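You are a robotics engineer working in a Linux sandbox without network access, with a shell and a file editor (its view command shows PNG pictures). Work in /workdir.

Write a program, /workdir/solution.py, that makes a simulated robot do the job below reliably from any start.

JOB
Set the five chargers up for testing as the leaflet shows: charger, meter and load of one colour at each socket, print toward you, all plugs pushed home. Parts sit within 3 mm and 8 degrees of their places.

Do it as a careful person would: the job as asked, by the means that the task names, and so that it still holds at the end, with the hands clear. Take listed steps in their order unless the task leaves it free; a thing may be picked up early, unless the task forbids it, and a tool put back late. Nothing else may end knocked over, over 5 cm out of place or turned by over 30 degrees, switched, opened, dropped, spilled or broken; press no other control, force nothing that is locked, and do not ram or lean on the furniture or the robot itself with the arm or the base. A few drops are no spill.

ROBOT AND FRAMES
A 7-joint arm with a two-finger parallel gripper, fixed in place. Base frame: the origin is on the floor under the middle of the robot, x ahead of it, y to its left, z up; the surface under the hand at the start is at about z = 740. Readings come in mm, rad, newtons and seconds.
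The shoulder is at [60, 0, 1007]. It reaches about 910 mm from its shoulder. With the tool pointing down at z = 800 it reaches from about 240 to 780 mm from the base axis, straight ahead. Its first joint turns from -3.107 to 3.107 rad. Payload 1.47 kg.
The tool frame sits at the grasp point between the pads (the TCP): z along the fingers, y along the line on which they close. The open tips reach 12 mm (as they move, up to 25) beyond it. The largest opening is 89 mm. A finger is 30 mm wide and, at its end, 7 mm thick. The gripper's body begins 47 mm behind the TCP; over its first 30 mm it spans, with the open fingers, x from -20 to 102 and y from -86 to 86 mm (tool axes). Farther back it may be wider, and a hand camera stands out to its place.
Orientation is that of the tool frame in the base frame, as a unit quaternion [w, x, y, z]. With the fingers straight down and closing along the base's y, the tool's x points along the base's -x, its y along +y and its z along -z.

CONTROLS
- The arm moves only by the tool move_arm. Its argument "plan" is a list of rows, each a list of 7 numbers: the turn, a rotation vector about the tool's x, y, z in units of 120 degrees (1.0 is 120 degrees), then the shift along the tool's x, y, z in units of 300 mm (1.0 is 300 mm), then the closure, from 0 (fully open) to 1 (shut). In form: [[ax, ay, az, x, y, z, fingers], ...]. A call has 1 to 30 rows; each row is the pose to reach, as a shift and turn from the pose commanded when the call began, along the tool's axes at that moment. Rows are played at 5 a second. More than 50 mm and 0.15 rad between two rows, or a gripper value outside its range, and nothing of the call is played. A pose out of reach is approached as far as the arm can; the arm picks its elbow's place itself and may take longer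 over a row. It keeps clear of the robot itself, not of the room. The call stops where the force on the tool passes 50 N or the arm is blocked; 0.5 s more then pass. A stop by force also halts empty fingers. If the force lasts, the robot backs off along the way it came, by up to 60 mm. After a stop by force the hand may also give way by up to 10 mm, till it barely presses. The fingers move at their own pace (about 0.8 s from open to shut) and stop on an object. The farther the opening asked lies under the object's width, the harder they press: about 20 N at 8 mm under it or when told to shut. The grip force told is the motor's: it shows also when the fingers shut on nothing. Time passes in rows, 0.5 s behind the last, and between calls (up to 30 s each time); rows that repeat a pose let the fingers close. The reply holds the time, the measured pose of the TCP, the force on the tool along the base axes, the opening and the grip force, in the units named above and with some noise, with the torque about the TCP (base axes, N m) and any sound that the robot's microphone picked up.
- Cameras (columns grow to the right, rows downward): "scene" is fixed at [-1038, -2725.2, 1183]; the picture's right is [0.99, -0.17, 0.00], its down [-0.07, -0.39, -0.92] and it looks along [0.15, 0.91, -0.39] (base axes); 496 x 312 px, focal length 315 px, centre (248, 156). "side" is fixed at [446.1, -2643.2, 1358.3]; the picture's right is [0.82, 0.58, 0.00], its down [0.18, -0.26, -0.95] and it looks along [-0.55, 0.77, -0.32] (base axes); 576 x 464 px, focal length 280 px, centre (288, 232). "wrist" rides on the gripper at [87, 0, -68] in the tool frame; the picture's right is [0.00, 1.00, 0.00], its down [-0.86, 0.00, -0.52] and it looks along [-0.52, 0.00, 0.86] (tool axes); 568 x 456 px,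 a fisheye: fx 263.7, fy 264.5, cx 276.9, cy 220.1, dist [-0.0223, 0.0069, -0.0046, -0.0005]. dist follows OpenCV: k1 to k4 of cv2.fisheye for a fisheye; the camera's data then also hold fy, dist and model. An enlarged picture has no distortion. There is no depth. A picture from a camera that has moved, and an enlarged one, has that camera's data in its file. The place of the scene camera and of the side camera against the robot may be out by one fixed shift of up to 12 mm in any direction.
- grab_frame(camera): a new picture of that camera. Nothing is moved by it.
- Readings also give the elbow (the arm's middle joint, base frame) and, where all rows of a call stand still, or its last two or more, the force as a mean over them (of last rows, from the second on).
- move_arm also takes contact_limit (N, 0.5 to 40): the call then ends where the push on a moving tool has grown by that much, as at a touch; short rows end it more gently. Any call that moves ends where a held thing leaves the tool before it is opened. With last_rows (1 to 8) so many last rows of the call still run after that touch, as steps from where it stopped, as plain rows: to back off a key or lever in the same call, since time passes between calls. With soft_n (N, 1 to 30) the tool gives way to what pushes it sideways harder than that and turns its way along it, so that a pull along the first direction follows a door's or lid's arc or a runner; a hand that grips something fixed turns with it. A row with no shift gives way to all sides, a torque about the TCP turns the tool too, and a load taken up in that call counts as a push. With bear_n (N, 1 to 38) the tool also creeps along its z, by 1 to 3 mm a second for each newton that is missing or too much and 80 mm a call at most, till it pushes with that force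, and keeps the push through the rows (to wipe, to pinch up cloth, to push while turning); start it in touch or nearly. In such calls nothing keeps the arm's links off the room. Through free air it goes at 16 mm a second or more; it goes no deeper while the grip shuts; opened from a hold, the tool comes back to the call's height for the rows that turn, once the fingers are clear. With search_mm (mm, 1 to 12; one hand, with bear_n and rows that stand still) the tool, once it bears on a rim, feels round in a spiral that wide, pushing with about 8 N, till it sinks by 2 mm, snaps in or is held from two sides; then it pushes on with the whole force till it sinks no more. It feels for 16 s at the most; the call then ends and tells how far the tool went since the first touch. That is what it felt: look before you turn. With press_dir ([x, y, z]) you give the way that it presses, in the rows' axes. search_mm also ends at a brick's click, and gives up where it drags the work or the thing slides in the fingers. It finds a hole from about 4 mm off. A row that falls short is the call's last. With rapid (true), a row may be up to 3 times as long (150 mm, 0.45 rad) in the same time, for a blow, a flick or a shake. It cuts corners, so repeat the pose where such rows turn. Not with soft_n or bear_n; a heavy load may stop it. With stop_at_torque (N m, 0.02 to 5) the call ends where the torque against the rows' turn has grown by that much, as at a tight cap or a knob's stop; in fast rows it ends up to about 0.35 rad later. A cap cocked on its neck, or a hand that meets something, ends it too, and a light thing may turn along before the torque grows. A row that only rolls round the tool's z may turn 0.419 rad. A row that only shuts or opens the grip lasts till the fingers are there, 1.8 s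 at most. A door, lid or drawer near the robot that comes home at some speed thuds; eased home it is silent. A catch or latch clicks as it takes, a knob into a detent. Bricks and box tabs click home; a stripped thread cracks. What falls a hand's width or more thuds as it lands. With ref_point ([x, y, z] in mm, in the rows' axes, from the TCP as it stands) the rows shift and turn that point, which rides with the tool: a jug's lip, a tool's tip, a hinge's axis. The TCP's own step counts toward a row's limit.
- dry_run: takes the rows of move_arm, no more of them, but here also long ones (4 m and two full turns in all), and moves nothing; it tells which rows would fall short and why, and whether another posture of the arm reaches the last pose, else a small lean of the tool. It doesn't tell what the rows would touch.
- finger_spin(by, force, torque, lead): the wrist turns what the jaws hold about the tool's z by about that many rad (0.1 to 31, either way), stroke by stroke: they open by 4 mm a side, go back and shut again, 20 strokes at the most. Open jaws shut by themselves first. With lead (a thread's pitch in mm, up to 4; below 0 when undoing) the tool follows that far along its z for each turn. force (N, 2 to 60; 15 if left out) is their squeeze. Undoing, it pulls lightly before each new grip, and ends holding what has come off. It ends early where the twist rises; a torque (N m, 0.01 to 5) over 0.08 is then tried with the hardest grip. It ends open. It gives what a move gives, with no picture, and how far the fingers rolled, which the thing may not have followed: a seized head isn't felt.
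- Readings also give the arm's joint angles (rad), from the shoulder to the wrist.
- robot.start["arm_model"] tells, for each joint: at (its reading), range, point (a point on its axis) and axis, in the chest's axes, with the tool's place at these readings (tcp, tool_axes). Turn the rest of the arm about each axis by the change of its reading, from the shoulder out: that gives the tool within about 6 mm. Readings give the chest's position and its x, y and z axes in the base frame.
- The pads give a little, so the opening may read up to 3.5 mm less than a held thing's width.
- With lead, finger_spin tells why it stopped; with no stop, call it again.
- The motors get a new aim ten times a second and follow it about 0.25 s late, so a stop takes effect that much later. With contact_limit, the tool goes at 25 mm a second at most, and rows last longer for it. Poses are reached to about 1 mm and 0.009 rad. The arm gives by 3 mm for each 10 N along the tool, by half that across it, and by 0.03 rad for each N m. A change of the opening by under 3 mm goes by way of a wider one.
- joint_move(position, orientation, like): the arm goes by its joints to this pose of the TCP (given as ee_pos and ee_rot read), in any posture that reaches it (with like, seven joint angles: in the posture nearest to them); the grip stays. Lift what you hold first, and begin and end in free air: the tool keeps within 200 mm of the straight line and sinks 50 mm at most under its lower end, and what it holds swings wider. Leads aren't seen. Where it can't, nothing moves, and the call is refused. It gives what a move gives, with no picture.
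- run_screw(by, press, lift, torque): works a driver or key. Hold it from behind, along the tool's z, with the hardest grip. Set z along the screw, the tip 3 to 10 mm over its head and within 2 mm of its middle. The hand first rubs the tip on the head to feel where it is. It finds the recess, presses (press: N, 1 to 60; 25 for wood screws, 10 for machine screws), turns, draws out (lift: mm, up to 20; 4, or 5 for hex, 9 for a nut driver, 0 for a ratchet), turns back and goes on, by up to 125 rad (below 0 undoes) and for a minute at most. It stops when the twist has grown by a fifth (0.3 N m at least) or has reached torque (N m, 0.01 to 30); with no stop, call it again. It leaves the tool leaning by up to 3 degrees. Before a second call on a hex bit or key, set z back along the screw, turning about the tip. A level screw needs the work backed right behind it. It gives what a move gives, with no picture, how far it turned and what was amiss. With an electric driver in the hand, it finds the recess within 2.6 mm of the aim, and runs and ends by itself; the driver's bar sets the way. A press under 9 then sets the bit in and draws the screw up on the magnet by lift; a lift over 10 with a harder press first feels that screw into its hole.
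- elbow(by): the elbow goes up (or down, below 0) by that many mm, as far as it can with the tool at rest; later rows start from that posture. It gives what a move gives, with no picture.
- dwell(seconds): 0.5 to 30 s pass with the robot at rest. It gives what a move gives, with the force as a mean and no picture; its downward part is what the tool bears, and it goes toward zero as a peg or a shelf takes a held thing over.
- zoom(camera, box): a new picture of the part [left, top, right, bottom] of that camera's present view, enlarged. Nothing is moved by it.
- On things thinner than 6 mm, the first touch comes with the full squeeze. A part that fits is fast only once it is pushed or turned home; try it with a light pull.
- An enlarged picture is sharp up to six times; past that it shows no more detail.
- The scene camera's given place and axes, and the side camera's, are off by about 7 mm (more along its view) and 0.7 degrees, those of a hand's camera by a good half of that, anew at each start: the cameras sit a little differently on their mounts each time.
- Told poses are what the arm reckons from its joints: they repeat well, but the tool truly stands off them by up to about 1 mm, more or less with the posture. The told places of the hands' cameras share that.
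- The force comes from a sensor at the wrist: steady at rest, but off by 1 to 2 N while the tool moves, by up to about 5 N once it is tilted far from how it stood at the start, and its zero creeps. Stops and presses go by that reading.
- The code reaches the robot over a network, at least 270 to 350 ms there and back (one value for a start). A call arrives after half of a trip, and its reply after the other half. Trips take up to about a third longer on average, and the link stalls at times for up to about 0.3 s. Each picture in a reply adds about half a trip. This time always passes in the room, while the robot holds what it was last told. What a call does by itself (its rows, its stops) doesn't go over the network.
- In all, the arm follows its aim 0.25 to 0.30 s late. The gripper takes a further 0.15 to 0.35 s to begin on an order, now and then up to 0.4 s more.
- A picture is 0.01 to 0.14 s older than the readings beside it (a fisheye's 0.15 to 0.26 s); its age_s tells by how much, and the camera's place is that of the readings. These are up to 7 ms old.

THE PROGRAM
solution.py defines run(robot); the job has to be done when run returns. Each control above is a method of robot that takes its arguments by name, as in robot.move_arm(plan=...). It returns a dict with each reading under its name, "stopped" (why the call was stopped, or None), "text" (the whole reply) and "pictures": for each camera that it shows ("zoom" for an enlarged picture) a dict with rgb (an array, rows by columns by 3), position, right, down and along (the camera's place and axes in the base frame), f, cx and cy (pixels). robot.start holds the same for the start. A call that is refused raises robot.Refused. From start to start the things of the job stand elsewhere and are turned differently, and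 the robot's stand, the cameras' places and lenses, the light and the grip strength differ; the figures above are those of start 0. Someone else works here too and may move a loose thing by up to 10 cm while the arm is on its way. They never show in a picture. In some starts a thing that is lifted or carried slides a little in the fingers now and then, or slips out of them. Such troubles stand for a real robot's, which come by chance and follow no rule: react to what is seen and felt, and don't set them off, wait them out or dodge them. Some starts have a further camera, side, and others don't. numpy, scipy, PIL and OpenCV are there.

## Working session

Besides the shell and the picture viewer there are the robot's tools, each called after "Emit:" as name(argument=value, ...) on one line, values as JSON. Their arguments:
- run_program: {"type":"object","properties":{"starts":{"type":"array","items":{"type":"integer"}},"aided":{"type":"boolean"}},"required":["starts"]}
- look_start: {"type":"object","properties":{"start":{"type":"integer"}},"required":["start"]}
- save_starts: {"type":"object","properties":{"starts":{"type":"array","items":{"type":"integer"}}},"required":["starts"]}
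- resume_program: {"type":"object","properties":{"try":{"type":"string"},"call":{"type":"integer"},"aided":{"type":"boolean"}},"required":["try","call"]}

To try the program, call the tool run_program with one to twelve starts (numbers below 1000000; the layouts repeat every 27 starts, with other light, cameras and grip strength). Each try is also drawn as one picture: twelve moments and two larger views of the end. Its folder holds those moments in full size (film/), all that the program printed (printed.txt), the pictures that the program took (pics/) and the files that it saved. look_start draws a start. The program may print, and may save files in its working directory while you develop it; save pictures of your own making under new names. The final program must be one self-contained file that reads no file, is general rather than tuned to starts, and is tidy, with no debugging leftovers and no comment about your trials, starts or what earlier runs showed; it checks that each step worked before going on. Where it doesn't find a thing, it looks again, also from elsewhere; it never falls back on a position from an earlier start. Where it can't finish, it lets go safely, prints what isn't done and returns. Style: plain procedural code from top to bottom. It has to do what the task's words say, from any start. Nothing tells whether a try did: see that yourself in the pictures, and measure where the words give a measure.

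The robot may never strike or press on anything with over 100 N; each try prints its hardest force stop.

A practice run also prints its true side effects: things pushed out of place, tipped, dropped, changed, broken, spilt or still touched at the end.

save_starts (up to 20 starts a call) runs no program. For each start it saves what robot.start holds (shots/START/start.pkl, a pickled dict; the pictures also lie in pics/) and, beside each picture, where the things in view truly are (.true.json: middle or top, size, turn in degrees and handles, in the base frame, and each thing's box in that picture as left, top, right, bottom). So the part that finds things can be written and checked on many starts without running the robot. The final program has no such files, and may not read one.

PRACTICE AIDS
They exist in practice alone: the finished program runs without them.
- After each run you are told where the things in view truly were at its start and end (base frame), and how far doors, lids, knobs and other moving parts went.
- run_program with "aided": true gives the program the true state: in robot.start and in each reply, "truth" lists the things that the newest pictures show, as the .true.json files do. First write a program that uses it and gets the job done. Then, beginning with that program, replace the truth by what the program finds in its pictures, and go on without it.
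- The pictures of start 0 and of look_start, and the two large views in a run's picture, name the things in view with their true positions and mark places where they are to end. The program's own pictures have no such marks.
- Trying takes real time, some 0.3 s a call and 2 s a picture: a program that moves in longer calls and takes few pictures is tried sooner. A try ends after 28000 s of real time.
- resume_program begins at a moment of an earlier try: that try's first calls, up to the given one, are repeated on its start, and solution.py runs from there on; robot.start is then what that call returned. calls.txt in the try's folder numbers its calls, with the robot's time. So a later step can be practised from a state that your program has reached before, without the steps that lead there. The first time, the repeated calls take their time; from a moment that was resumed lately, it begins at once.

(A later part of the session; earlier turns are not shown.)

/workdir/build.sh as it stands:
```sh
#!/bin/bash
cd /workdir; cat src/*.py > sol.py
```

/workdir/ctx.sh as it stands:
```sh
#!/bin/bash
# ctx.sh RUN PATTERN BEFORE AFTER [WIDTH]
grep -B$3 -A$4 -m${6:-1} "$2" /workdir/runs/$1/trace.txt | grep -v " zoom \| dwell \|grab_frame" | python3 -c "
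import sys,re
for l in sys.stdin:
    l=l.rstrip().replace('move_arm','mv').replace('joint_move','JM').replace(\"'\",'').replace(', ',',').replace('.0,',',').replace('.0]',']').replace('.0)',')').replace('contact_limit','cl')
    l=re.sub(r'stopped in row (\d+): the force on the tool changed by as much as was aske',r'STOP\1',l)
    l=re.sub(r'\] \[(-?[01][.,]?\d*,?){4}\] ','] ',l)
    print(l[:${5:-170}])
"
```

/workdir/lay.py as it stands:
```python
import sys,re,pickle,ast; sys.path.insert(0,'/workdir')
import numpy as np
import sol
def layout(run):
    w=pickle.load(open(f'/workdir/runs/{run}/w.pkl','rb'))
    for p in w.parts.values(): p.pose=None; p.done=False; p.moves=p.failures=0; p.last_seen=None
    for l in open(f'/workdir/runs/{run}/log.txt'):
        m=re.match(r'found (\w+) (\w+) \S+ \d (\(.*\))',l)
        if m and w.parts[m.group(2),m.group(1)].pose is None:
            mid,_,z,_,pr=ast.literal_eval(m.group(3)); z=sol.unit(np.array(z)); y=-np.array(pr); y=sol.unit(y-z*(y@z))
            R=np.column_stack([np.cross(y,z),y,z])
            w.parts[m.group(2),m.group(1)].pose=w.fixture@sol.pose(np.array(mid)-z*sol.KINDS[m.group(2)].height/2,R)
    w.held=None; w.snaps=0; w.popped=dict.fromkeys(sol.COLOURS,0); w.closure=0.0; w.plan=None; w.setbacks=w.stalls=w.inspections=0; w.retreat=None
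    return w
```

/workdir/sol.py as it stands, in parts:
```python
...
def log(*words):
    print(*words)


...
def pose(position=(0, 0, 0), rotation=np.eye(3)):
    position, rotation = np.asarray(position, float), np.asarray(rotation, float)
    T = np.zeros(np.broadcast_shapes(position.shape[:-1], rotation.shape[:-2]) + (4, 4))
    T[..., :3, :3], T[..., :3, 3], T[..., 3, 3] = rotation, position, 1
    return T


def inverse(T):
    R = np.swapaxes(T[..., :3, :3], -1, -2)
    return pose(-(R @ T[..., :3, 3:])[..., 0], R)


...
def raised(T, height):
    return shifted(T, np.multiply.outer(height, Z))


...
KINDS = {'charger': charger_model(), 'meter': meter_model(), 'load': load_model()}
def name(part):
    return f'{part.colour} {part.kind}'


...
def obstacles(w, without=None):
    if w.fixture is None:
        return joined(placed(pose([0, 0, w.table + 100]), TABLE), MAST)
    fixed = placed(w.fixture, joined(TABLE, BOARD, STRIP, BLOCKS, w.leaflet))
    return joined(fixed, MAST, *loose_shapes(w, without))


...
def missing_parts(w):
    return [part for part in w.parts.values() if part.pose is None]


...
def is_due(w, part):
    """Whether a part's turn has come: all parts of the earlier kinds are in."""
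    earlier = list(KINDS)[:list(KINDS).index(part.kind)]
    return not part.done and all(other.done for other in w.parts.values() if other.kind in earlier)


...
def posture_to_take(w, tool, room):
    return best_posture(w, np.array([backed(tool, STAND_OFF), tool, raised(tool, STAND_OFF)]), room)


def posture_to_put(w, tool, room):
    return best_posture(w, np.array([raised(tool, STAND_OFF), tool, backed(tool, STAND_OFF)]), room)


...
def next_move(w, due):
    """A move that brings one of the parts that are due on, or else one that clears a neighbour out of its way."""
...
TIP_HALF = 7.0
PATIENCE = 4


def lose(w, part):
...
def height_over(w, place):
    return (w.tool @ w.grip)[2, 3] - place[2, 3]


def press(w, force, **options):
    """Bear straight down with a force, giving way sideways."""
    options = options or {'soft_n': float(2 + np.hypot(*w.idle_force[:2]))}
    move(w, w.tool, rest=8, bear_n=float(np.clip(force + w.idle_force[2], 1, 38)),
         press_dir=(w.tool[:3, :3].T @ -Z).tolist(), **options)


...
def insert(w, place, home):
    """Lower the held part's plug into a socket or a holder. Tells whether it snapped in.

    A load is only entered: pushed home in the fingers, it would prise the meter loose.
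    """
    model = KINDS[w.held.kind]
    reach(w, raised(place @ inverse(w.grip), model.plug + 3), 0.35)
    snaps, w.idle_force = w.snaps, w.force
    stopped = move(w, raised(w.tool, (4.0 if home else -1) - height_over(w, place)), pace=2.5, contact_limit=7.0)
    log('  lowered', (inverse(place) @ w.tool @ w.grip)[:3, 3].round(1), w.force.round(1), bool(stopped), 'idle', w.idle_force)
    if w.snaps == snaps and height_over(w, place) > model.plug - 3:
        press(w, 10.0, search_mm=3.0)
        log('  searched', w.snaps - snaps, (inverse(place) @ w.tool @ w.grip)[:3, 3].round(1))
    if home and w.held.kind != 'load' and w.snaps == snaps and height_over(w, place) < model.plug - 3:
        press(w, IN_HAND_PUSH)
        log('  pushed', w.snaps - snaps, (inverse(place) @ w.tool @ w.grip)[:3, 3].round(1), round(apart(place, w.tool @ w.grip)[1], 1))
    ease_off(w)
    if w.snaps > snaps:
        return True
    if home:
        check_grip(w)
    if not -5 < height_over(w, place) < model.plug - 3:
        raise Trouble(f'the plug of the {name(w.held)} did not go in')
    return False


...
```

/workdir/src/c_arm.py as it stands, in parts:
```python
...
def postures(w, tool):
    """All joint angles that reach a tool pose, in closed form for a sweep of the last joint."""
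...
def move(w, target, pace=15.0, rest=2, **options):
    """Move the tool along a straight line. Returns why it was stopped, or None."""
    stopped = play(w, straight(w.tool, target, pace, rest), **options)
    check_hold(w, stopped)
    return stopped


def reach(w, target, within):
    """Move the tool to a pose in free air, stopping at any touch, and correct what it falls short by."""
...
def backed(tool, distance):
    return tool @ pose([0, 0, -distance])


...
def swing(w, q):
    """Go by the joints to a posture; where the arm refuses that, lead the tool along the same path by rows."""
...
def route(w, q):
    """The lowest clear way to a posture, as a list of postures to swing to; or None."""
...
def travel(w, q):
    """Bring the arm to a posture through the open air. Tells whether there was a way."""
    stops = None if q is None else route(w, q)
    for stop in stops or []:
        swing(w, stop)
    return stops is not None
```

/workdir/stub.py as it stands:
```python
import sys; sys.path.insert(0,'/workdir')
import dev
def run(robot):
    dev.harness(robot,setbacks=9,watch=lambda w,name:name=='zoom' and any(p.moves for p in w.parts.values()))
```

Emit:
run_program(starts=[0,2,20,21], aided=true)

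```text
start 0: the program ran to its end; ended at 172 s after 86 calls; force stops 0; side effects: none; picture: runs/030_start0/film.png
truly, at the start (base frame, mm): white wall charger middle [557.0, 194.0, 760.0], turned 144.0 degrees; blue wall charger middle [377.0, 399.0, 752.0], turned -22.0 degrees; red wall charger middle [392.0, 175.0, 765.0], turned -157.0 degrees; green wall charger middle [307.0, 117.0, 760.0], turned -113.0 degrees; yellow wall charger middle [278.0, 216.0, 757.0], turned 2.0 degrees; white usb meter middle [353.0, 0.0, 782.0], turned -90.0 degrees; blue usb meter middle [353.0, -130.0, 782.0], turned -90.0 degrees; red usb meter middle [353.0, -195.0, 782.0], turned -90.0 degrees; green usb meter middle [353.0, 65.0, 782.0], turned -90.0 degrees; yellow usb meter middle [353.0, -65.0, 782.0], turned -90.0 degrees; white test load middle [311.0, -344.0, 772.0], turned 0.0 degrees; blue test load middle [384.0, -402.0, 772.0], turned -155.0 degrees; red test load middle [568.0, -376.0, 772.0], turned 7.0 degrees; green test load middle [487.0, -403.0, 772.0], turned 100.0 degrees; yellow test load middle [429.0, -249.0, 772.0], turned 159.0 degrees; black test strip middle [503.0, -65.0, 769.0], turned -90.0 degrees
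truly, at the end (base frame, mm): white wall charger middle [557.0, 194.0, 760.0], turned 144.0 degrees; blue wall charger middle [377.0, 399.0, 752.0], turned -22.0 degrees; red wall charger middle [392.0, 175.0, 765.0], turned -157.0 degrees; green wall charger middle [307.0, 117.0, 760.0], turned -113.0 degrees; yellow wall charger middle [278.0, 216.0, 757.0], turned 2.0 degrees; white usb meter middle [353.0, 0.0, 782.0], turned -90.0 degrees; blue usb meter middle [353.0, -130.0, 782.0], turned -90.0 degrees; red usb meter middle [353.0, -195.0, 782.0], turned -90.0 degrees; green usb meter middle [353.0, 65.0, 782.0], turned -90.0 degrees; yellow usb meter middle [353.0, -65.0, 782.0], turned -90.0 degrees; white test load middle [311.0, -344.0, 772.0], turned 0.0 degrees; blue test load middle [384.0, -402.0, 772.0], turned -155.0 degrees; red test load middle [568.0, -376.0, 772.0], turned 7.0 degrees; green test load middle [487.0, -403.0, 772.0], turned 100.0 degrees; yellow test load middle [429.0, -249.0, 772.0], turned 159.0 degrees; black test strip middle [503.0, -65.0, 769.0], turned -90.0 degrees
30 A 0.8>0.8 z9.5 | B 0.8>0.6 z10.4 | C 0.8>0.5 z9.3
30 A 0.7>0.6 z9.5 | B 0.5>0.6 z10.0 | C 0.3>0.4 z9.8
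0 A 0.4>0.3 z10.0 | B 0.5>0.6 z9.7 | C 0.4>0.4 z9.4
0 A 0.3>0.1 z10.0 | B 0.8>0.5 z9.2 | C 0.5>0.5 z9.7
0 A 0.1>0.4 z9.8 | B 0.2>0.4 z9.1 | C 0.3>0.4 z9.7

start 2: the program ran to its end; ended at 176 s after 90 calls; force stops 0; side effects: none; picture: runs/030_start2/film.png
truly, at the start (base frame, mm): white wall charger middle [295.0, 643.0, 759.0], turned -56.0 degrees; blue wall charger middle [114.0, 537.0, 760.0], turned 74.0 degrees; red wall charger middle [237.0, 558.0, 760.0], turned -40.0 degrees; green wall charger middle [188.0, 440.0, 760.0], turned 49.0 degrees; yellow wall charger middle [64.0, 489.0, 760.0], turned -63.0 degrees; white usb meter middle [250.0, 320.0, 782.0], turned -45.0 degrees; blue usb meter middle [342.0, 228.0, 782.0], turned -45.0 degrees; red usb meter middle [387.0, 182.0, 782.0], turned -45.0 degrees; green usb meter middle [204.0, 366.0, 782.0], turned -45.0 degrees; yellow usb meter middle [296.0, 274.0, 782.0], turned -45.0 degrees; white test load middle [390.0, 57.0, 764.0], turned -71.0 degrees; blue test load middle [435.0, 32.0, 764.0], turned 45.0 degrees; red test load middle [575.0, 194.0, 772.0], turned 156.0 degrees; green test load middle [552.0, 106.0, 772.0], turned 9.0 degrees; yellow test load middle [472.0, 155.0, 755.0], turned 129.0 degrees; grey test board middle [363.0, 342.0, 754.0], turned -45.0 degrees
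truly, at the end (base frame, mm): white wall charger middle [295.0, 643.0, 759.0], turned -56.0 degrees; blue wall charger middle [114.0, 537.0, 760.0], turned 74.0 degrees; red wall charger middle [237.0, 558.0, 760.0], turned -40.0 degrees; green wall charger middle [188.0, 440.0, 760.0], turned 49.0 degrees; yellow wall charger middle [64.0, 489.0, 760.0], turned -63.0 degrees; white usb meter middle [250.0, 320.0, 782.0], turned -45.0 degrees; blue usb meter middle [342.0, 228.0, 782.0], turned -45.0 degrees; red usb meter middle [387.0, 182.0, 782.0], turned -45.0 degrees; green usb meter middle [204.0, 366.0, 782.0], turned -45.0 degrees; yellow usb meter middle [296.0, 274.0, 782.0], turned -45.0 degrees; white test load middle [390.0, 57.0, 764.0], turned -71.0 degrees; blue test load middle [435.0, 32.0, 764.0], turned 45.0 degrees; red test load middle [575.0, 194.0, 772.0], turned 156.0 degrees; green test load middle [552.0, 106.0, 772.0], turned 9.0 degrees; yellow test load middle [472.0, 155.0, 755.0], turned 129.0 degrees; black test strip middle [402.0, 380.0, 769.0], turned -45.0 degrees
0 A 0.6>0.4 z10.1 | B 0.4>0.0 z10.1 | C 0.8>0.6 z9.1
0 A 0.5>0.6 z9.8 | B 0.4>0.7 z10.7 | C 0.3>0.4 z9.9
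60 A 0.6>0.8 z9.7 | B 0.8>0.4 z9.1 | C 0.4>0.2 z8.8
10 A 0.3>0.1 z10.2 | B 0.8>0.4 z9.6 | C 0.2>0.6 z10.2
0 A 0.1>0.2 z9.6 | B 0.8>0.3 z9.4 | C 0.4>0.3 z9.5

start 20: the program ran to its end; ended at 169 s after 89 calls; force stops 0; side effects: none; picture: runs/030_start20/film.png
truly, at the start (base frame, mm): white wall charger middle [270.0, 462.0, 760.0], turned 98.0 degrees; blue wall charger middle [204.0, 486.0, 782.0], turned -45.0 degrees; red wall charger middle [302.0, 331.0, 760.0], turned 167.0 degrees; green wall charger middle [225.0, 417.0, 760.0], turned -164.0 degrees; yellow wall charger middle [76.0, 429.0, 756.0], turned 32.0 degrees; white usb meter middle [356.0, 214.0, 782.0], turned -45.0 degrees; green usb meter middle [310.0, 260.0, 782.0], turned -45.0 degrees; yellow usb meter middle [402.0, 168.0, 782.0], turned -45.0 degrees; white test load middle [539.0, -11.0, 772.0], turned -135.0 degrees; blue test load middle [602.0, -153.0, 764.0], turned 4.0 degrees
truly, at the end (base frame, mm): white wall charger middle [270.0, 462.0, 760.0], turned 98.0 degrees; blue wall charger middle [204.0, 486.0, 782.0], turned -45.0 degrees; red wall charger middle [302.0, 331.0, 760.0], turned 167.0 degrees; green wall charger middle [225.0, 417.0, 760.0], turned -164.0 degrees
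30 A 0.4>0.7 z9.5 | B 0.4>0.4 z10.1 | C 0.6>0.6 z9.1
0 A 0.9>0.4 z9.5 | B 0.2>0.5 z9.8 | C 0.7>0.4 z10.1
30 A 0.1>0.1 z9.0 | B 1.2>0.4 z10.4 | C 0.4>0.4 z9.7
60 A 0.1>0.1 z9.9 | B 0.4>0.2 z10.4 | C 0.1>0.3 z9.7
60 A 0.4>0.2 z9.1 | B 0.4>0.8 z9.4 | C 0.6>0.3 z9.6

start 21: the program ran to its end; ended at 174 s after 88 calls; force stops 0; side effects: none; picture: runs/030_start21/film.png
truly, at the start (base frame, mm): white wall charger middle [342.0, 603.0, 782.0], turned -45.0 degrees; blue wall charger middle [196.0, 578.0, 769.0], turned 28.0 degrees; red wall charger middle [319.0, 558.0, 760.0], turned 93.0 degrees; green wall charger middle [230.0, 405.0, 760.0], turned 175.0 degrees; yellow wall charger middle [63.0, 606.0, 752.0], turned 48.0 degrees; white usb meter middle [391.0, 320.0, 782.0], turned -45.0 degrees; blue usb meter middle [483.0, 228.0, 782.0], turned -45.0 degrees; red usb meter middle [529.0, 182.0, 782.0], turned -45.0 degrees; green usb meter middle [345.0, 366.0, 782.0], turned -45.0 degrees; yellow usb meter middle [437.0, 274.0, 782.0], turned -45.0 degrees; red test load middle [766.0, 179.0, 776.0], turned -45.0 degrees; green test load middle [786.0, 64.0, 772.0], turned 93.0 degrees; yellow test load middle [615.0, 172.0, 763.0], turned 78.0 degrees; grey test board middle [504.0, 342.0, 754.0], turned -45.0 degrees; black test strip middle [543.0, 380.0, 769.0], turned -45.0 degrees
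truly, at the end (base frame, mm): white wall charger middle [342.0, 603.0, 782.0], turned -45.0 degrees; blue wall charger middle [196.0, 578.0, 769.0], turned 28.0 degrees; red wall charger middle [319.0, 558.0, 760.0], turned 93.0 degrees; green wall charger middle [230.0, 405.0, 760.0], turned 175.0 degrees; yellow wall charger middle [63.0, 606.0, 752.0], turned 48.0 degrees; white usb meter middle [391.0, 320.0, 782.0], turned -45.0 degrees; blue usb meter middle [483.0, 228.0, 782.0], turned -45.0 degrees; red usb meter middle [529.0, 182.0, 782.0], turned -45.0 degrees; green usb meter middle [345.0, 366.0, 782.0], turned -45.0 degrees; yellow usb meter middle [437.0, 274.0, 782.0], turned -45.0 degrees; white test load middle [540.0, 95.0, 772.0], turned 93.0 degrees; blue test load middle [639.0, 31.0, 772.0], turned 73.0 degrees; red test load middle [766.0, 179.0, 776.0], turned -45.0 degrees; green test load middle [786.0, 64.0, 772.0], turned 93.0 degrees; yellow test load middle [615.0, 172.0, 763.0], turned 78.0 degrees; grey test board middle [504.0, 342.0, 754.0], turned -45.0 degrees
0 A 0.1>0.2 z8.9 | B 0.1>0.2 z10.4 | C 0.1>0.4 z9.5
10 A 0.3>0.7 z9.9 | B 0.5>0.7 z10.6 | C 0.6>0.6 z9.9
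0 A 0.6>0.4 z9.7 | B 0.6>0.7 z10.3 | C 0.4>0.6 z10.4
30 A 0.1>0.2 z9.7 | B 0.1>0.1 z10.7 | C 0.6>0.6 z9.1
10 A 0.4>0.1 z9.0 | B 0.2>0.7 z10.1 | C 0.4>0.6 z9.4
```

```bash
cd /workdir && cp stub.py solution.py; grep -n "yellow load" runs/029_start20/log.txt; ./ctx.sh 029_start20 "yellow load slipped" 22 3 175 1
```

```text
11:found yellow load 0.8 3 ([-120.0, -262.0, 22.0], 'z', [-0.97, -0.24, 0.0], 'print', [-0.12, 0.51, -0.85])
149:1408 yellow load -> flat cost 5.2 28.0 42.0 [31, 0]
151:PRINT Setback: the yellow load is not where it was.
152:found yellow load 0.83 3 ([-121.0, -262.0, 15.0], 'z', [-0.91, -0.4, -0.02], 'print', [0.02, 0.01, -1.0])
153:1468 yellow load -> flat cost 2.8 30.0 44.0 [1, 0]
156:PRINT Setback: the yellow load slipped out of the fingers.
157:found yellow load 0.81 3 ([-125.0, -263.0, 15.0], 'z', [-0.82, -0.57, -0.02], 'print', [0.01, 0.01, -1.0])
158:1537 yellow load -> flat cost 4.2 30.0 44.0 [1, 0]
162:1602 yellow load -> holder cost 5.3 28.0 42.0 [40, 50]
163:PRINT Setback: there is no clear way to the yellow load.
164:1607 yellow load -> holder cost 5.3 28.0 42.0 [30, 60]
170:1670 yellow load -> goal cost 0.1 28.0 42.0 [10, 10]
191:inspected yellow load 2 0.89 396 [-0.1  0.   0.3] 1.1 ink 2.0
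792 1467.3 JM {like: [-0.08,0.21,-0.07,2.18,0.62,0.58,0.4]} [590.9,-39,864.9] [-0.073,0.211,-0.077,2.176,0.625,0.581,0.401] 88.8
# found yellow load 0.83 3 ([-121,-262,15],z,[-0.91,-0.4,-0.02],print,[0.02,0.01,-1])
# 1468 yellow load -> flat cost 2.8 30.0 44.0 [1,0]
796 1486.2 mv {rows: 4,to: [0,0,0,0.5]} [591,-38.7,865]  [0.2,-0.8,-1] 44.0
797 1489.1 JM {like: [-0.03,0.35,0.06,1.82,-0,0.96,-1.17]} [614.5,18.8,885.9] [-0.077,0.354,0.117,1.826,-0.028,0.951,-1.157] 44.0
798 1490.2 JM {like: [-0.02,0.43,0.06,1.87,-0.01,0.84,-1.17]} [614.4,19.2,835.9] [-0.038,0.431,0.073,1.868,-0.016,0.841,-1.166] [0.9,0,-0.2] 44.0
#   second look 0.83 148 0.3 0.3 ink 1.0
802 1494.1 mv {cl: 5,rows: 3,to: [0.5,-0.2,14.9,0.5]} [614.1,19.3,821.1]  [0.6,-0.3,-0.2] 44.0
803 1497.1 mv {cl: 5,rows: 6,to: [0.2,-0,45.4,0.5]} [614,20.6,775.6]  [0.6,-0.3,-0.1] 44.0
804 1499.5 mv {rows: 4,to: [0,0,0,1]} [614.1,20.6,775.8]  [0.8,0,0] 30.0
      TRUE blue wall charger (463,320,804,-45,0) -> (463,320,803,-45,0)
      TRUE white usb meter (417,364,857,-46,1) -> (417,365,857,-46,1)
#   gripped 30.0 25 [0.8 0.  0. ]
805 1501.7 mv {cl: 12,rows: 4,to: [0.3,-0.1,-25,1]} [614.2,20.2,800.4]  [0.8,0.1,-0.4] 30.0
      TRUE yellow test load (610,8,755,-21,91) -> (610,8,780,-21,91)
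806 1503.9 mv {rows: 5,to: [0.4,-0.1,-35,1]} [614.3,20.5,835.5]  [0.7,0.1,-0.3] 0.0 stopped in row 5: the held thing left the tool; the commanded pose is
      TRUE yellow test load (610,8,780,-21,91) -> (607,5,755,-10,91)
# PRINT Setback: the yellow load slipped out of the fingers.
807 1505.7 mv {rows: 5,to: [0.4,-0.1,-30,1]} [614.3,20.7,865.7]  [0.7,0.1,-0.1] 0.0
808 1508.3 mv {rows: 4,to: [0,0,0,0]} [614.3,20.6,865.5]  [0.7,0.1,0] 88.3
809 1509.6 JM {like: [0,0.28,0.05,1.71,0.12,1.14,-1.4]} [616.5,51.4,965.9] [-0.01,0.274,0.065,1.71,0.113,1.127,-1.398] [0.5,-0.3,-0.4] 88.3
```

```bash
cd /workdir && ./ctx.sh 029_start3 "red charger slipped" 18 3 175 1; grep -h "^[0-9]* .* -> " runs/029_*/log.txt | awk '{print $3,$5,$8,$9}' | sort | uniq -c
```

```text
#   pressed 27.0 1 [ 1.7 -0.2 -1. ] [-1.5 -0.1 26.5]
340 625.4 mv {bear_n: 1.6,soft_n: 2.447213595499958,rows: 9,to: [0,0,0,1]} [498.6,12.6,860.4]  [0.3,0,2.6] 0.0
341 629.0 mv {cl: 5,rows: 6,to: [-1.1,0.4,-60,1]} [498,12.8,919]  [-0.2,0,0.1] 0.0
# 629 red charger -> flat cost 4.0 46.0 60.0 [0,0]
342 657.4 mv {rows: 4,to: [0,0,0,0.32]} [498,12.8,918.9]  [0.3,-0.1,0] 60.1
343 658.9 JM {like: [0.18,-0.01,0.13,2.27,-0,0.88,0.17]} [479.2,137.3,896.3] [-0.007,-0.009,0.323,2.269,0.003,0.876,0.173] [-0.2,0.2,0.4] 60.1
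344 660.3 JM {like: [0.33,0.08,-0.02,2.32,-0,0.73,0.17]} [479.2,137.1,846.7] [0.283,0.082,0.033,2.323,-0.005,0.731,0.178] [0,0.2,0.5] 60.1
#   second look 0.99 116 0.3 0.8 ink 1.0
348 664.4 mv {cl: 5,rows: 4,to: [1.2,0.1,15.5,0.32]} [480.9,136.7,830.9]  [0,0.3,0.5] 60.1
349 667.4 mv {cl: 5,rows: 5,to: [-0.2,-0.3,44.3,0.32]} [480,136.8,786.9]  [-0.5,0.3,-0.3] 60.1
350 669.6 mv {rows: 4,to: [0,0,0,1]} [480.1,136.7,787.1]  [-0.3,0.3,0] 46.0
#   gripped 46.0 26 [-0.3  0.3  0. ]
351 671.9 mv {cl: 12,rows: 4,to: [-0.3,0.3,-25,1]} [480.1,136.4,812.3]  [0.1,0.2,-0.4] 46.0
      TRUE red wall charger (479,146,760,-172,90) -> (479,146,785,-172,90)
352 674.1 mv {rows: 5,to: [-0.4,0.3,-35,1]} [479.5,136.2,846.9]  [0.3,0.2,0.2] 0.0 stopped in row 5: the held thing left the tool; the commanded pose is
      TRUE red wall charger (479,146,785,-172,90) -> (486,149,760,-147,90)
# PRINT Setback: the red charger slipped out of the fingers.
353 675.7 mv {rows: 4,to: [-0.3,0.3,-30,1]} [479.6,136.4,877.3]  [-0.1,0.1,0.1] 0.0
354 678.5 mv {rows: 4,to: [0,0,0,0]} [479.6,136.4,877.2]  [0,-0.1,-0.3] 88.9
355 680.6 JM {like: [0.46,-0.31,0.01,2.47,-0.09,0.69,-0.63]} [449.5,187.7,962.8] [0.459,-0.312,0.012,2.471,-0.094,0.688,-0.63] 88.9
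      1 charger flat 24.0 38.0
      1 charger flat 36.0 43.0
      8 charger flat 36.0 50.0
      7 charger flat 46.0 60.0
      3 charger goal 24.0 38.0
      2 charger goal 36.0 43.0
     36 charger goal 36.0 50.0
      1 charger holder 24.0 38.0
     10 charger holder 36.0 50.0
      1 load flat 28.0 42.0
      3 load flat 30.0 44.0
      1 load goal 13.0 27.0
     37 load goal 28.0 42.0
     11 load goal 30.0 44.0
      2 load holder 28.0 42.0
     40 meter goal 24.0 38.0
```

```bash
cd /workdir && nproc && free -g | head -2 && python3 - <<'E'
p='src/h_act.py'; s=open(p).read()
old=s[s.index("    model = KINDS[w.held.kind]\n    reach(w, raised(place @ inverse(w.grip), model.plug + 3), 0.35)"):s.index("    if home and w.held.kind != 'load'")]
new='''    model, snaps = KINDS[w.held.kind], w.snaps
    for x, y in PECKS:
        reach(w, raised(place @ pose([x, y, 0]) @ inverse(w.grip), model.plug + 3), 0.35)
        w.idle_force = w.force
        stopped = move(w, raised(w.tool, (4.0 if home else -1) - height_over(w, place)), pace=2.5, contact_limit=7.0)
        log('  lowered', (inverse(place) @ w.tool @ w.grip)[:3, 3].round(1), w.force.round(1), bool(stopped), 'idle', w.idle_force)
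        if w.snaps > snaps or height_over(w, place) < model.plug - 3:
            break
    else:
        press(w, 10.0, search_mm=4.0)
        log('  searched', w.snaps - snaps, (inverse(place) @ w.tool @ w.grip)[:3, 3].round(1))
'''
s=s.replace(old,new)
s=s.replace("PATIENCE = 4\n","PATIENCE = 4\nPECKS = ((0, 0), (0, 0), (0, -0.9), (0, 0.9), (1.3, 0), (-1.3, 0))\n")
open(p,'w').write(s)
p='src/c_arm.py'; s=open(p).read()
s=s.replace("""    for stop in stops or []:
        swing(w, stop)
""","""    for stop in stops or []:
        if np.abs(stop - w.joints).max() > 0.003:
            swing(w, stop)
""")
open(p,'w').write(s)
E
./build.sh; cp stub.py solution.py; python3 -c "import sol"; sed -n '/^def insert/,/^def release/p' sol.py
cat > t29.py <<'E'
import sys,numpy as np,sol,time
from sol import *
from lay import layout
np.set_printoptions(precision=2,suppress=True,linewidth=200)
# dry-run of the whole plan: are all the routes found?
for run in sys.argv[1:]:
    w=layout(run); bad=0; n=0; worst=0
    if missing_parts(w): print(run,'missing'); continue
    for i in range(40):
        due=[p for p in w.parts.values() if is_due(w,p)]
        if not due: break
        plan=next_move(w,due)
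        if not plan: print('stall'); break
        part=plan.part; w.opening=plan.family.opening; t=time.time()
        q=posture_to_take(w,part.pose@plan.grasp,obstacles(w,part)); r=route(w,q); n+=1
        if r is None: bad+=1; print('no way to take',name(part),q)
        w.joints=q; w.held=part; w.grip=inverse(plan.grasp); w.opening=plan.family.width
        o=postures(w,raised(part.pose@plan.grasp,60)); w.joints=o[np.abs(o-q).max(1).argmin()]
        q=posture_to_put(w,plan.place@plan.grasp,obstacles(w)); r=route(w,q)
        if r is None: bad+=1; print('no way to put',name(part),q)
        worst=max(worst,time.time()-t)
        o=postures(w,backed(plan.place@plan.grasp,60)); w.joints=o[np.abs(o-q).max(1).argmin()]
        w.held=None; part.pose=plan.place; part.moves+=1; part.done=plan.sort=='goal'
    print(run,n,'moves',bad,'bad',round(worst,1),flush=True)
E
timeout 550 python3 t29.py 029_start2 029_start20 018_start0 029_start7 029_start24
```

```text
2
               total        used        free      shared  buff/cache   available
Mem:               3           0           3           0           0           3
def insert(w, place, home):
    """Lower the held part's plug into a socket or a holder. Tells whether it snapped in.

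    A load is only entered: pushed home in the fingers, it would prise the meter loose.
    """
    model, snaps = KINDS[w.held.kind], w.snaps
    for x, y in PECKS:
        reach(w, raised(place @ pose([x, y, 0]) @ inverse(w.grip), model.plug + 3), 0.35)
        w.idle_force = w.force
        stopped = move(w, raised(w.tool, (4.0 if home else -1) - height_over(w, place)), pace=2.5, contact_limit=7.0)
        log('  lowered', (inverse(place) @ w.tool @ w.grip)[:3, 3].round(1), w.force.round(1), bool(stopped), 'idle', w.idle_force)
        if w.snaps > snaps or height_over(w, place) < model.plug - 3:
            break
    else:
        press(w, 10.0, search_mm=4.0)
        log('  searched', w.snaps - snaps, (inverse(place) @ w.tool @ w.grip)[:3, 3].round(1))
    if home and w.held.kind != 'load' and w.snaps == snaps and height_over(w, place) < model.plug - 3:
        press(w, IN_HAND_PUSH)
        log('  pushed', w.snaps - snaps, (inverse(place) @ w.tool @ w.grip)[:3, 3].round(1), round(apart(place, w.tool @ w.grip)[1], 1))
    ease_off(w)
    if w.snaps > snaps:
        return True
    if home:
        check_grip(w)
    if not -5 < height_over(w, place) < model.plug - 3:
        raise Trouble(f'the plug of the {name(w.held)} did not go in')
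    return False


def release(w, opening):
029_start2 19 moves 0 bad 0.6
029_start20 19 moves 0 bad 0.3
018_start0 20 moves 0 bad 0.7
029_start7 19 moves 0 bad 0.5
029_start24 19 moves 0 bad 0.8
```

Emit:
run_program(starts=[90,91,92,94,95,97,98,99])

```text
start 90: the program ran to its end; ended at 1857 s after 915 calls; force stops 0; side effects: none; picture: runs/031_start90/film.png
truly, at the start (base frame, mm): white wall charger middle [555.0, 119.0, 760.0], turned -170.0 degrees; blue wall charger middle [500.0, 262.0, 760.0], turned -90.0 degrees; red wall charger middle [384.0, 60.0, 760.0], turned 39.0 degrees; green wall charger middle [287.0, 111.0, 760.0], turned 69.0 degrees; yellow wall charger middle [330.0, 203.0, 760.0], turned 98.0 degrees; white usb meter middle [353.0, -50.0, 782.0], turned -90.0 degrees; blue usb meter middle [353.0, -180.0, 782.0], turned -90.0 degrees; red usb meter middle [353.0, -245.0, 782.0], turned -90.0 degrees; green usb meter middle [353.0, 15.0, 782.0], turned -90.0 degrees; yellow usb meter middle [353.0, -115.0, 782.0], turned -90.0 degrees; white test load middle [334.0, -291.0, 755.0], turned 10.0 degrees; blue test load middle [382.0, -522.0, 764.0], turned -115.0 degrees; red test load middle [487.0, -440.0, 772.0], turned -127.0 degrees; green test load middle [463.0, -546.0, 764.0], turned -155.0 degrees; yellow test load middle [466.0, -346.0, 772.0], turned -98.0 degrees; grey test board middle [448.0, -115.0, 754.0], turned -90.0 degrees
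truly, at the end (base frame, mm): white wall charger middle [503.0, 13.0, 804.0], turned -90.0 degrees; blue wall charger middle [503.0, -51.0, 804.0], turned -90.0 degrees; red wall charger middle [503.0, -115.0, 804.0], turned -90.0 degrees; green wall charger middle [503.0, -179.0, 804.0], turned -90.0 degrees; yellow wall charger middle [503.0, -243.0, 804.0], turned -90.0 degrees; white usb meter middle [503.0, 13.0, 856.0], turned -89.0 degrees; blue usb meter middle [503.0, -51.0, 856.0], turned -90.0 degrees; red usb meter middle [503.0, -115.0, 856.0], turned -90.0 degrees; green usb meter middle [503.0, -180.0, 857.0], turned -89.0 degrees; yellow usb meter middle [504.0, -243.0, 857.0], turned -90.0 degrees; white test load middle [503.0, 13.0, 901.0], turned -90.0 degrees; blue test load middle [503.0, -51.0, 901.0], turned -90.0 degrees; red test load middle [503.0, -115.0, 901.0], turned -91.0 degrees; green test load middle [503.0, -180.0, 901.0], turned -89.0 degrees; yellow test load middle [504.0, -242.0, 901.0], turned -90.0 degrees; black test strip middle [503.0, -115.0, 769.0], turned -90.0 degrees
All five stacks are set up.
real 2667 cpu 112 MB 341

start 91: the program ran to its end; ended at 1590 s after 799 calls; force stops 0; side effects: none; picture: runs/031_start91/film.png
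truly, at the start (base frame, mm): white wall charger middle [221.0, 537.0, 760.0], turned -179.0 degrees; blue wall charger middle [83.0, 535.0, 758.0], turned 24.0 degrees; red wall charger middle [284.0, 361.0, 760.0], turned -94.0 degrees; green wall charger middle [114.0, 396.0, 766.0], turned -52.0 degrees; yellow wall charger middle [14.0, 518.0, 758.0], turned -178.0 degrees; white usb meter middle [320.0, 250.0, 782.0], turned -45.0 degrees; blue usb meter middle [412.0, 158.0, 782.0], turned -45.0 degrees; red usb meter middle [458.0, 112.0, 782.0], turned -45.0 degrees; green usb meter middle [274.0, 296.0, 782.0], turned -45.0 degrees; yellow usb meter middle [366.0, 204.0, 782.0], turned -45.0 degrees; white test load middle [540.0, 96.0, 755.0], turned -62.0 degrees; blue test load middle [654.0, -67.0, 772.0], turned -99.0 degrees; green test load middle [646.0, -13.0, 772.0], turned 16.0 degrees; yellow test load middle [593.0, 98.0, 776.0], turned -45.0 degrees; black test strip middle [472.0, 310.0, 769.0], turned -45.0 degrees; grey test board middle [433.0, 271.0, 754.0], turned -45.0 degrees
truly, at the end (base frame, mm): white wall charger middle [382.0, 400.0, 804.0], turned -45.0 degrees; blue wall charger middle [427.0, 355.0, 804.0], turned -45.0 degrees; red wall charger middle [473.0, 309.0, 804.0], turned -45.0 degrees; green wall charger middle [518.0, 264.0, 804.0], turned -45.0 degrees; yellow wall charger middle [563.0, 219.0, 804.0], turned -45.0 degrees; white usb meter middle [382.0, 400.0, 857.0], turned -46.0 degrees; blue usb meter middle [427.0, 355.0, 856.0], turned -45.0 degrees; red usb meter middle [473.0, 309.0, 856.0], turned -45.0 degrees; green usb meter middle [518.0, 264.0, 856.0], turned -45.0 degrees; yellow usb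 meter middle [563.0, 219.0, 856.0], turned -45.0 degrees; white test load middle [382.0, 400.0, 901.0], turned -46.0 degrees; blue test load middle [427.0, 355.0, 901.0], turned -45.0 degrees; red test load middle [473.0, 310.0, 901.0], turned -45.0 degrees; green test load middle [518.0, 264.0, 901.0], turned -45.0 degrees; yellow test load middle [563.0, 219.0, 901.0], turned -45.0 degrees; grey test board middle [434.0, 271.0, 754.0], turned -45.0 degrees
Setback: a move was stopped: the arm was blocked; the commanded pose is now the measured one.
Setback: a move was stopped: the arm was blocked (hand on something outside); the commanded pose is now the measured one.
Setback: a move was stopped: the arm was blocked (hand on something outside); the commanded pose is now the measured one.
All five stacks are set up.
real 2314 cpu 97 MB 342

start 92: the program ran to its end; ended at 1587 s after 761 calls; force stops 0; side effects: none; picture: runs/031_start92/film.png
truly, at the start (base frame, mm): white wall charger middle [237.0, 636.0, 760.0], turned 132.0 degrees; red wall charger middle [274.0, 501.0, 782.0], turned -148.0 degrees; green wall charger middle [144.0, 421.0, 760.0], turned 41.0 degrees; white usb meter middle [320.0, 320.0, 782.0], turned -45.0 degrees; blue usb meter middle [412.0, 228.0, 782.0], turned -45.0 degrees; red usb meter middle [458.0, 182.0, 782.0], turned -45.0 degrees; green usb meter middle [274.0, 366.0, 782.0], turned -45.0 degrees; yellow usb meter middle [366.0, 274.0, 782.0], turned -45.0 degrees; white test load middle [532.0, 108.0, 776.0], turned -45.0 degrees; blue test load middle [593.0, -4.0, 772.0], turned -123.0 degrees; red test load middle [631.0, 183.0, 772.0], turned -111.0 degrees; green test load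 middle [716.0, 9.0, 747.0], turned -109.0 degrees; yellow test load middle [521.0, 162.0, 772.0], turned -2.0 degrees
truly, at the end (base frame, mm): white wall charger middle [382.0, 472.0, 804.0], turned -45.0 degrees; blue wall charger middle [427.0, 426.0, 804.0], turned -45.0 degrees; red wall charger middle [472.0, 381.0, 804.0], turned -45.0 degrees; green wall charger middle [518.0, 336.0, 804.0], turned -45.0 degrees; yellow wall charger middle [564.0, 290.0, 804.0], turned -45.0 degrees; white usb meter middle [382.0, 471.0, 856.0], turned -45.0 degrees; blue usb meter middle [427.0, 426.0, 856.0], turned -45.0 degrees; red usb meter middle [472.0, 381.0, 856.0], turned -45.0 degrees; green usb meter middle [517.0, 335.0, 856.0], turned -45.0 degrees; yellow usb meter middle [563.0, 290.0, 856.0], turned -45.0 degrees; white test load middle [382.0, 471.0, 901.0], turned -45.0 degrees; blue test load middle [427.0, 426.0, 901.0], turned -45.0 degrees; red test load middle [472.0, 381.0, 901.0], turned -44.0 degrees; green test load middle [517.0, 335.0, 901.0], turned -45.0 degrees; yellow test load middle [563.0, 290.0, 901.0], turned -45.0 degrees; grey test board middle [434.0, 342.0, 754.0], turned -45.0 degrees
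All five stacks are set up.
real 2197 cpu 99 MB 349

start 94: the program ran to its end; ended at 557 s after 74 calls; force stops 0; side effects: none; picture: runs/031_start94/film.png
truly, at the start (base frame, mm): white wall charger middle [454.0, 296.0, 760.0], turned -118.0 degrees; blue wall charger middle [438.0, 350.0, 782.0], turned -90.0 degrees; red wall charger middle [412.0, 140.0, 760.0], turned -5.0 degrees; green wall charger middle [278.0, 160.0, 758.0], turned 124.0 degrees; yellow wall charger middle [307.0, 367.0, 760.0], turned 170.0 degrees; white usb meter middle [353.0, 50.0, 782.0], turned -90.0 degrees; blue usb meter middle [353.0, -80.0, 782.0], turned -90.0 degrees; red usb meter middle [353.0, -145.0, 782.0], turned -90.0 degrees; green usb meter middle [353.0, 115.0, 782.0], turned -90.0 degrees; yellow usb meter middle [353.0, -15.0, 782.0], turned -90.0 degrees; white test load middle [325.0, -266.0, 772.0], turned -96.0 degrees; blue test load middle [264.0, -322.0, 764.0], turned 105.0 degrees; red test load middle [456.0, -296.0, 772.0], turned 82.0 degrees; green test load middle [374.0, -474.0, 764.0], turned 141.0 degrees; yellow test load middle [438.0, -250.0, 776.0], turned -90.0 degrees; black test strip middle [503.0, -15.0, 769.0], turned -90.0 degrees
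truly, at the end (base frame, mm): white wall charger middle [454.0, 296.0, 760.0], turned -118.0 degrees; blue wall charger middle [438.0, 350.0, 782.0], turned -90.0 degrees; red wall charger middle [412.0, 140.0, 760.0], turned -5.0 degrees; green wall charger middle [278.0, 160.0, 758.0], turned 124.0 degrees; yellow wall charger middle [307.0, 367.0, 760.0], turned 170.0 degrees; white usb meter middle [353.0, 50.0, 782.0], turned -90.0 degrees; blue usb meter middle [353.0, -80.0, 782.0], turned -90.0 degrees; green usb meter middle [353.0, 115.0, 782.0], turned -90.0 degrees; yellow usb meter middle [353.0, -15.0, 782.0], turned -90.0 degrees; white test load middle [325.0, -266.0, 772.0], turned -96.0 degrees; green test load middle [374.0, -474.0, 764.0], turned 141.0 degrees; yellow test load middle [438.0, -250.0, 776.0], turned -90.0 degrees; grey test board middle [448.0, -15.0, 754.0], turned -90.0 degrees; black test strip middle [503.0, -15.0, 769.0], turned -90.0 degrees; charger test leaflet middle [752.0, 85.0, 873.0], turned -89.0 degrees; mailer front wall middle [544.0, 55.0, 559.0], turned to 0.0 degrees (shut 90.0, open 0.0)
truly, parts that move: mailer front wall turns from 90 (shut) to 0 (open) degrees: 0 at the start, 0 to 0 on the way, 0 at the end
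Not done: red charger, green charger, blue charger, yellow charger, white charger, red meter, green meter, blue meter, yellow meter, white meter, red 
real 2902 cpu 2235 MB 253

start 95: the program ran to its end; ended at 1723 s after 840 calls; force stops 0; side effects: none; picture: runs/031_start95/film.png
truly, at the start (base frame, mm): white wall charger middle [465.0, 184.0, 760.0], turned 67.0 degrees; blue wall charger middle [352.0, 348.0, 752.0], turned -89.0 degrees; red wall charger middle [438.0, 120.0, 782.0], turned -90.0 degrees; green wall charger middle [395.0, 186.0, 760.0], turned -44.0 degrees; yellow wall charger middle [297.0, 228.0, 760.0], turned -53.0 degrees; white usb meter middle [353.0, -50.0, 782.0], turned -90.0 degrees; blue usb meter middle [353.0, -180.0, 782.0], turned -90.0 degrees; red usb meter middle [353.0, -245.0, 782.0], turned -90.0 degrees; green usb meter middle [353.0, 15.0, 782.0], turned -90.0 degrees; yellow usb meter middle [353.0, -115.0, 782.0], turned -90.0 degrees; white test load middle [272.0, -325.0, 764.0], turned 17.0 degrees; blue test load middle [326.0, -441.0, 772.0], turned -18.0 degrees; red test load middle [532.0, -359.0, 772.0], turned -63.0 degrees; green test load middle [453.0, -522.0, 764.0], turned -40.0 degrees; yellow test load middle [410.0, -297.0, 772.0], turned 92.0 degrees; grey test board middle [448.0, -115.0, 754.0], turned -90.0 degrees
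truly, at the end (base frame, mm): white wall charger middle [503.0, 13.0, 804.0], turned -90.0 degrees; blue wall charger middle [503.0, -51.0, 804.0], turned -90.0 degrees; red wall charger middle [503.0, -115.0, 804.0], turned -90.0 degrees; green wall charger middle [503.0, -179.0, 804.0], turned -90.0 degrees; yellow wall charger middle [504.0, -243.0, 804.0], turned -90.0 degrees; white usb meter middle [503.0, 13.0, 856.0], turned -90.0 degrees; blue usb meter middle [503.0, -51.0, 857.0], turned -90.0 degrees; red usb meter middle [503.0, -115.0, 857.0], turned -90.0 degrees; green usb meter middle [503.0, -179.0, 856.0], turned -90.0 degrees; yellow usb meter middle [504.0, -243.0, 856.0], turned -90.0 degrees; white test load middle [503.0, 13.0, 901.0], turned -90.0 degrees; blue test load middle [503.0, -51.0, 901.0], turned -90.0 degrees; red test load middle [503.0, -115.0, 901.0], turned -90.0 degrees; green test load middle [503.0, -179.0, 901.0], turned -89.0 degrees; yellow test load middle [503.0, -243.0, 901.0], turned -90.0 degrees; black test strip middle [503.0, -115.0, 769.0], turned -90.0 degrees
All five stacks are set up.
real 2498 cpu 105 MB 550

start 97: the program ran to its end; ended at 1685 s after 808 calls; force stops 0; side effects: none; picture: runs/031_start97/film.png
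truly, at the start (base frame, mm): white wall charger middle [289.0, 676.0, 760.0], turned 146.0 degrees; red wall charger middle [300.0, 438.0, 760.0], turned 129.0 degrees; green wall charger middle [226.0, 352.0, 760.0], turned 4.0 degrees; white usb meter middle [320.0, 320.0, 782.0], turned -45.0 degrees; blue usb meter middle [412.0, 228.0, 782.0], turned -45.0 degrees; red usb meter middle [458.0, 182.0, 782.0], turned -45.0 degrees; green usb meter middle [274.0, 366.0, 782.0], turned -45.0 degrees; yellow usb meter middle [366.0, 274.0, 782.0], turned -45.0 degrees; white test load middle [498.0, 71.0, 772.0], turned 134.0 degrees; blue test load middle [675.0, -35.0, 764.0], turned -46.0 degrees; red test load middle [663.0, 134.0, 772.0], turned -19.0 degrees; green test load middle [636.0, 81.0, 772.0], turned -11.0 degrees; yellow test load middle [571.0, 147.0, 772.0], turned -75.0 degrees
truly, at the end (base frame, mm): white wall charger middle [382.0, 471.0, 804.0], turned -45.0 degrees; blue wall charger middle [428.0, 425.0, 804.0], turned -45.0 degrees; red wall charger middle [472.0, 381.0, 804.0], turned -45.0 degrees; green wall charger middle [517.0, 336.0, 804.0], turned -45.0 degrees; yellow wall charger middle [563.0, 290.0, 804.0], turned -45.0 degrees; white usb meter middle [382.0, 471.0, 856.0], turned -45.0 degrees; blue usb meter middle [427.0, 426.0, 857.0], turned -45.0 degrees; red usb meter middle [473.0, 380.0, 856.0], turned -45.0 degrees; green usb meter middle [517.0, 336.0, 856.0], turned -45.0 degrees; yellow usb meter middle [563.0, 290.0, 857.0], turned -45.0 degrees; white test load middle [382.0, 471.0, 901.0], turned -44.0 degrees; blue test load middle [427.0, 426.0, 901.0], turned -45.0 degrees; red test load middle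 [473.0, 380.0, 901.0], turned -45.0 degrees; green test load middle [517.0, 336.0, 901.0], turned -45.0 degrees; yellow test load middle [563.0, 290.0, 901.0], turned -45.0 degrees; grey test board middle [434.0, 342.0, 754.0], turned -45.0 degrees
truly, parts that move: mailer front wall turns from 90 (shut) to 0 (open) degrees: 0 at the start, 0 to 0 on the way, 0 at the end
All five stacks are set up.
real 2408 cpu 155 MB 343

start 98: the program ran to its end; ended at 1644 s after 752 calls; force stops 0; side effects: none; picture: runs/031_start98/film.png
truly, at the start (base frame, mm): white wall charger middle [257.0, 609.0, 760.0], turned 33.0 degrees; blue wall charger middle [118.0, 548.0, 760.0], turned -50.0 degrees; red wall charger middle [223.0, 537.0, 760.0], turned -98.0 degrees; green wall charger middle [146.0, 475.0, 760.0], turned -134.0 degrees; yellow wall charger middle [65.0, 580.0, 766.0], turned 124.0 degrees; white usb meter middle [250.0, 320.0, 782.0], turned -45.0 degrees; blue usb meter middle [342.0, 228.0, 782.0], turned -45.0 degrees; red usb meter middle [388.0, 182.0, 782.0], turned -45.0 degrees; green usb meter middle [204.0, 366.0, 782.0], turned -45.0 degrees; yellow usb meter middle [296.0, 274.0, 782.0], turned -45.0 degrees; white test load middle [499.0, 64.0, 772.0], turned 85.0 degrees; blue test load middle [637.0, 32.0, 764.0], turned -145.0 degrees; red test load middle [693.0, 187.0, 772.0], turned 179.0 degrees; green test load middle [644.0, 111.0, 772.0], turned -148.0 degrees; yellow test load middle [559.0, 176.0, 772.0], turned -128.0 degrees; grey test board middle [363.0, 342.0, 754.0], turned -45.0 degrees
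truly, at the end (base frame, mm): white wall charger middle [311.0, 471.0, 804.0], turned -45.0 degrees; blue wall charger middle [356.0, 426.0, 804.0], turned -45.0 degrees; red wall charger middle [402.0, 381.0, 804.0], turned -45.0 degrees; green wall charger middle [447.0, 335.0, 803.0], turned -45.0 degrees; yellow wall charger middle [493.0, 290.0, 804.0], turned -45.0 degrees; white usb meter middle [311.0, 471.0, 856.0], turned -45.0 degrees; blue usb meter middle [356.0, 426.0, 856.0], turned -45.0 degrees; red usb meter middle [402.0, 381.0, 856.0], turned -45.0 degrees; green usb meter middle [447.0, 335.0, 856.0], turned -46.0 degrees; yellow usb meter middle [492.0, 290.0, 856.0], turned -45.0 degrees; white test load middle [311.0, 471.0, 901.0], turned -45.0 degrees; blue test load middle [356.0, 426.0, 901.0], turned -45.0 degrees; red test load middle [402.0, 381.0, 901.0], turned -45.0 degrees; green test load middle [447.0, 335.0, 901.0], turned -45.0 degrees; yellow test load middle [492.0, 290.0, 901.0], turned -45.0 degrees; grey test board middle [363.0, 342.0, 754.0], turned -45.0 degrees
All five stacks are set up.
real 2512 cpu 202 MB 341

start 99: the program ran to its end; ended at 1850 s after 807 calls; force stops 0; side effects: none; picture: runs/031_start99/film.png
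truly, at the start (base frame, mm): red wall charger middle [257.0, 572.0, 760.0], turned -34.0 degrees; green wall charger middle [145.0, 470.0, 760.0], turned -55.0 degrees; white usb meter middle [356.0, 356.0, 782.0], turned -45.0 degrees; blue usb meter middle [448.0, 264.0, 782.0], turned -45.0 degrees; red usb meter middle [494.0, 218.0, 782.0], turned -45.0 degrees; green usb meter middle [310.0, 402.0, 782.0], turned -45.0 degrees; yellow usb meter middle [402.0, 310.0, 782.0], turned -45.0 degrees; white test load middle [516.0, 173.0, 772.0], turned 57.0 degrees; blue test load middle [717.0, 67.0, 755.0], turned -73.0 degrees; green test load middle [713.0, 160.0, 772.0], turned 140.0 degrees; yellow test load middle [668.0, 204.0, 772.0], turned 70.0 degrees; grey test board middle [469.0, 377.0, 754.0], turned -45.0 degrees; black test strip middle [508.0, 416.0, 769.0], turned -45.0 degrees
truly, at the end (base frame, mm): white wall charger middle [417.0, 507.0, 804.0], turned -45.0 degrees; blue wall charger middle [462.0, 462.0, 804.0], turned -45.0 degrees; red wall charger middle [508.0, 416.0, 804.0], turned -45.0 degrees; green wall charger middle [554.0, 370.0, 804.0], turned -45.0 degrees; yellow wall charger middle [599.0, 325.0, 804.0], turned -45.0 degrees; white usb meter middle [417.0, 506.0, 856.0], turned -45.0 degrees; blue usb meter middle [462.0, 462.0, 856.0], turned -45.0 degrees; red usb meter middle [508.0, 416.0, 856.0], turned -45.0 degrees; green usb meter middle [554.0, 370.0, 856.0], turned -47.0 degrees; yellow usb meter middle [599.0, 325.0, 856.0], turned -46.0 degrees; white test load middle [417.0, 506.0, 901.0], turned -44.0 degrees; blue test load middle [462.0, 461.0, 901.0], turned -44.0 degrees; red test load middle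 [508.0, 416.0, 901.0], turned -45.0 degrees; green test load middle [553.0, 370.0, 901.0], turned -45.0 degrees; yellow test load middle [599.0, 325.0, 901.0], turned -45.0 degrees
All five stacks are set up.
real 2677 cpu 239 MB 341
```

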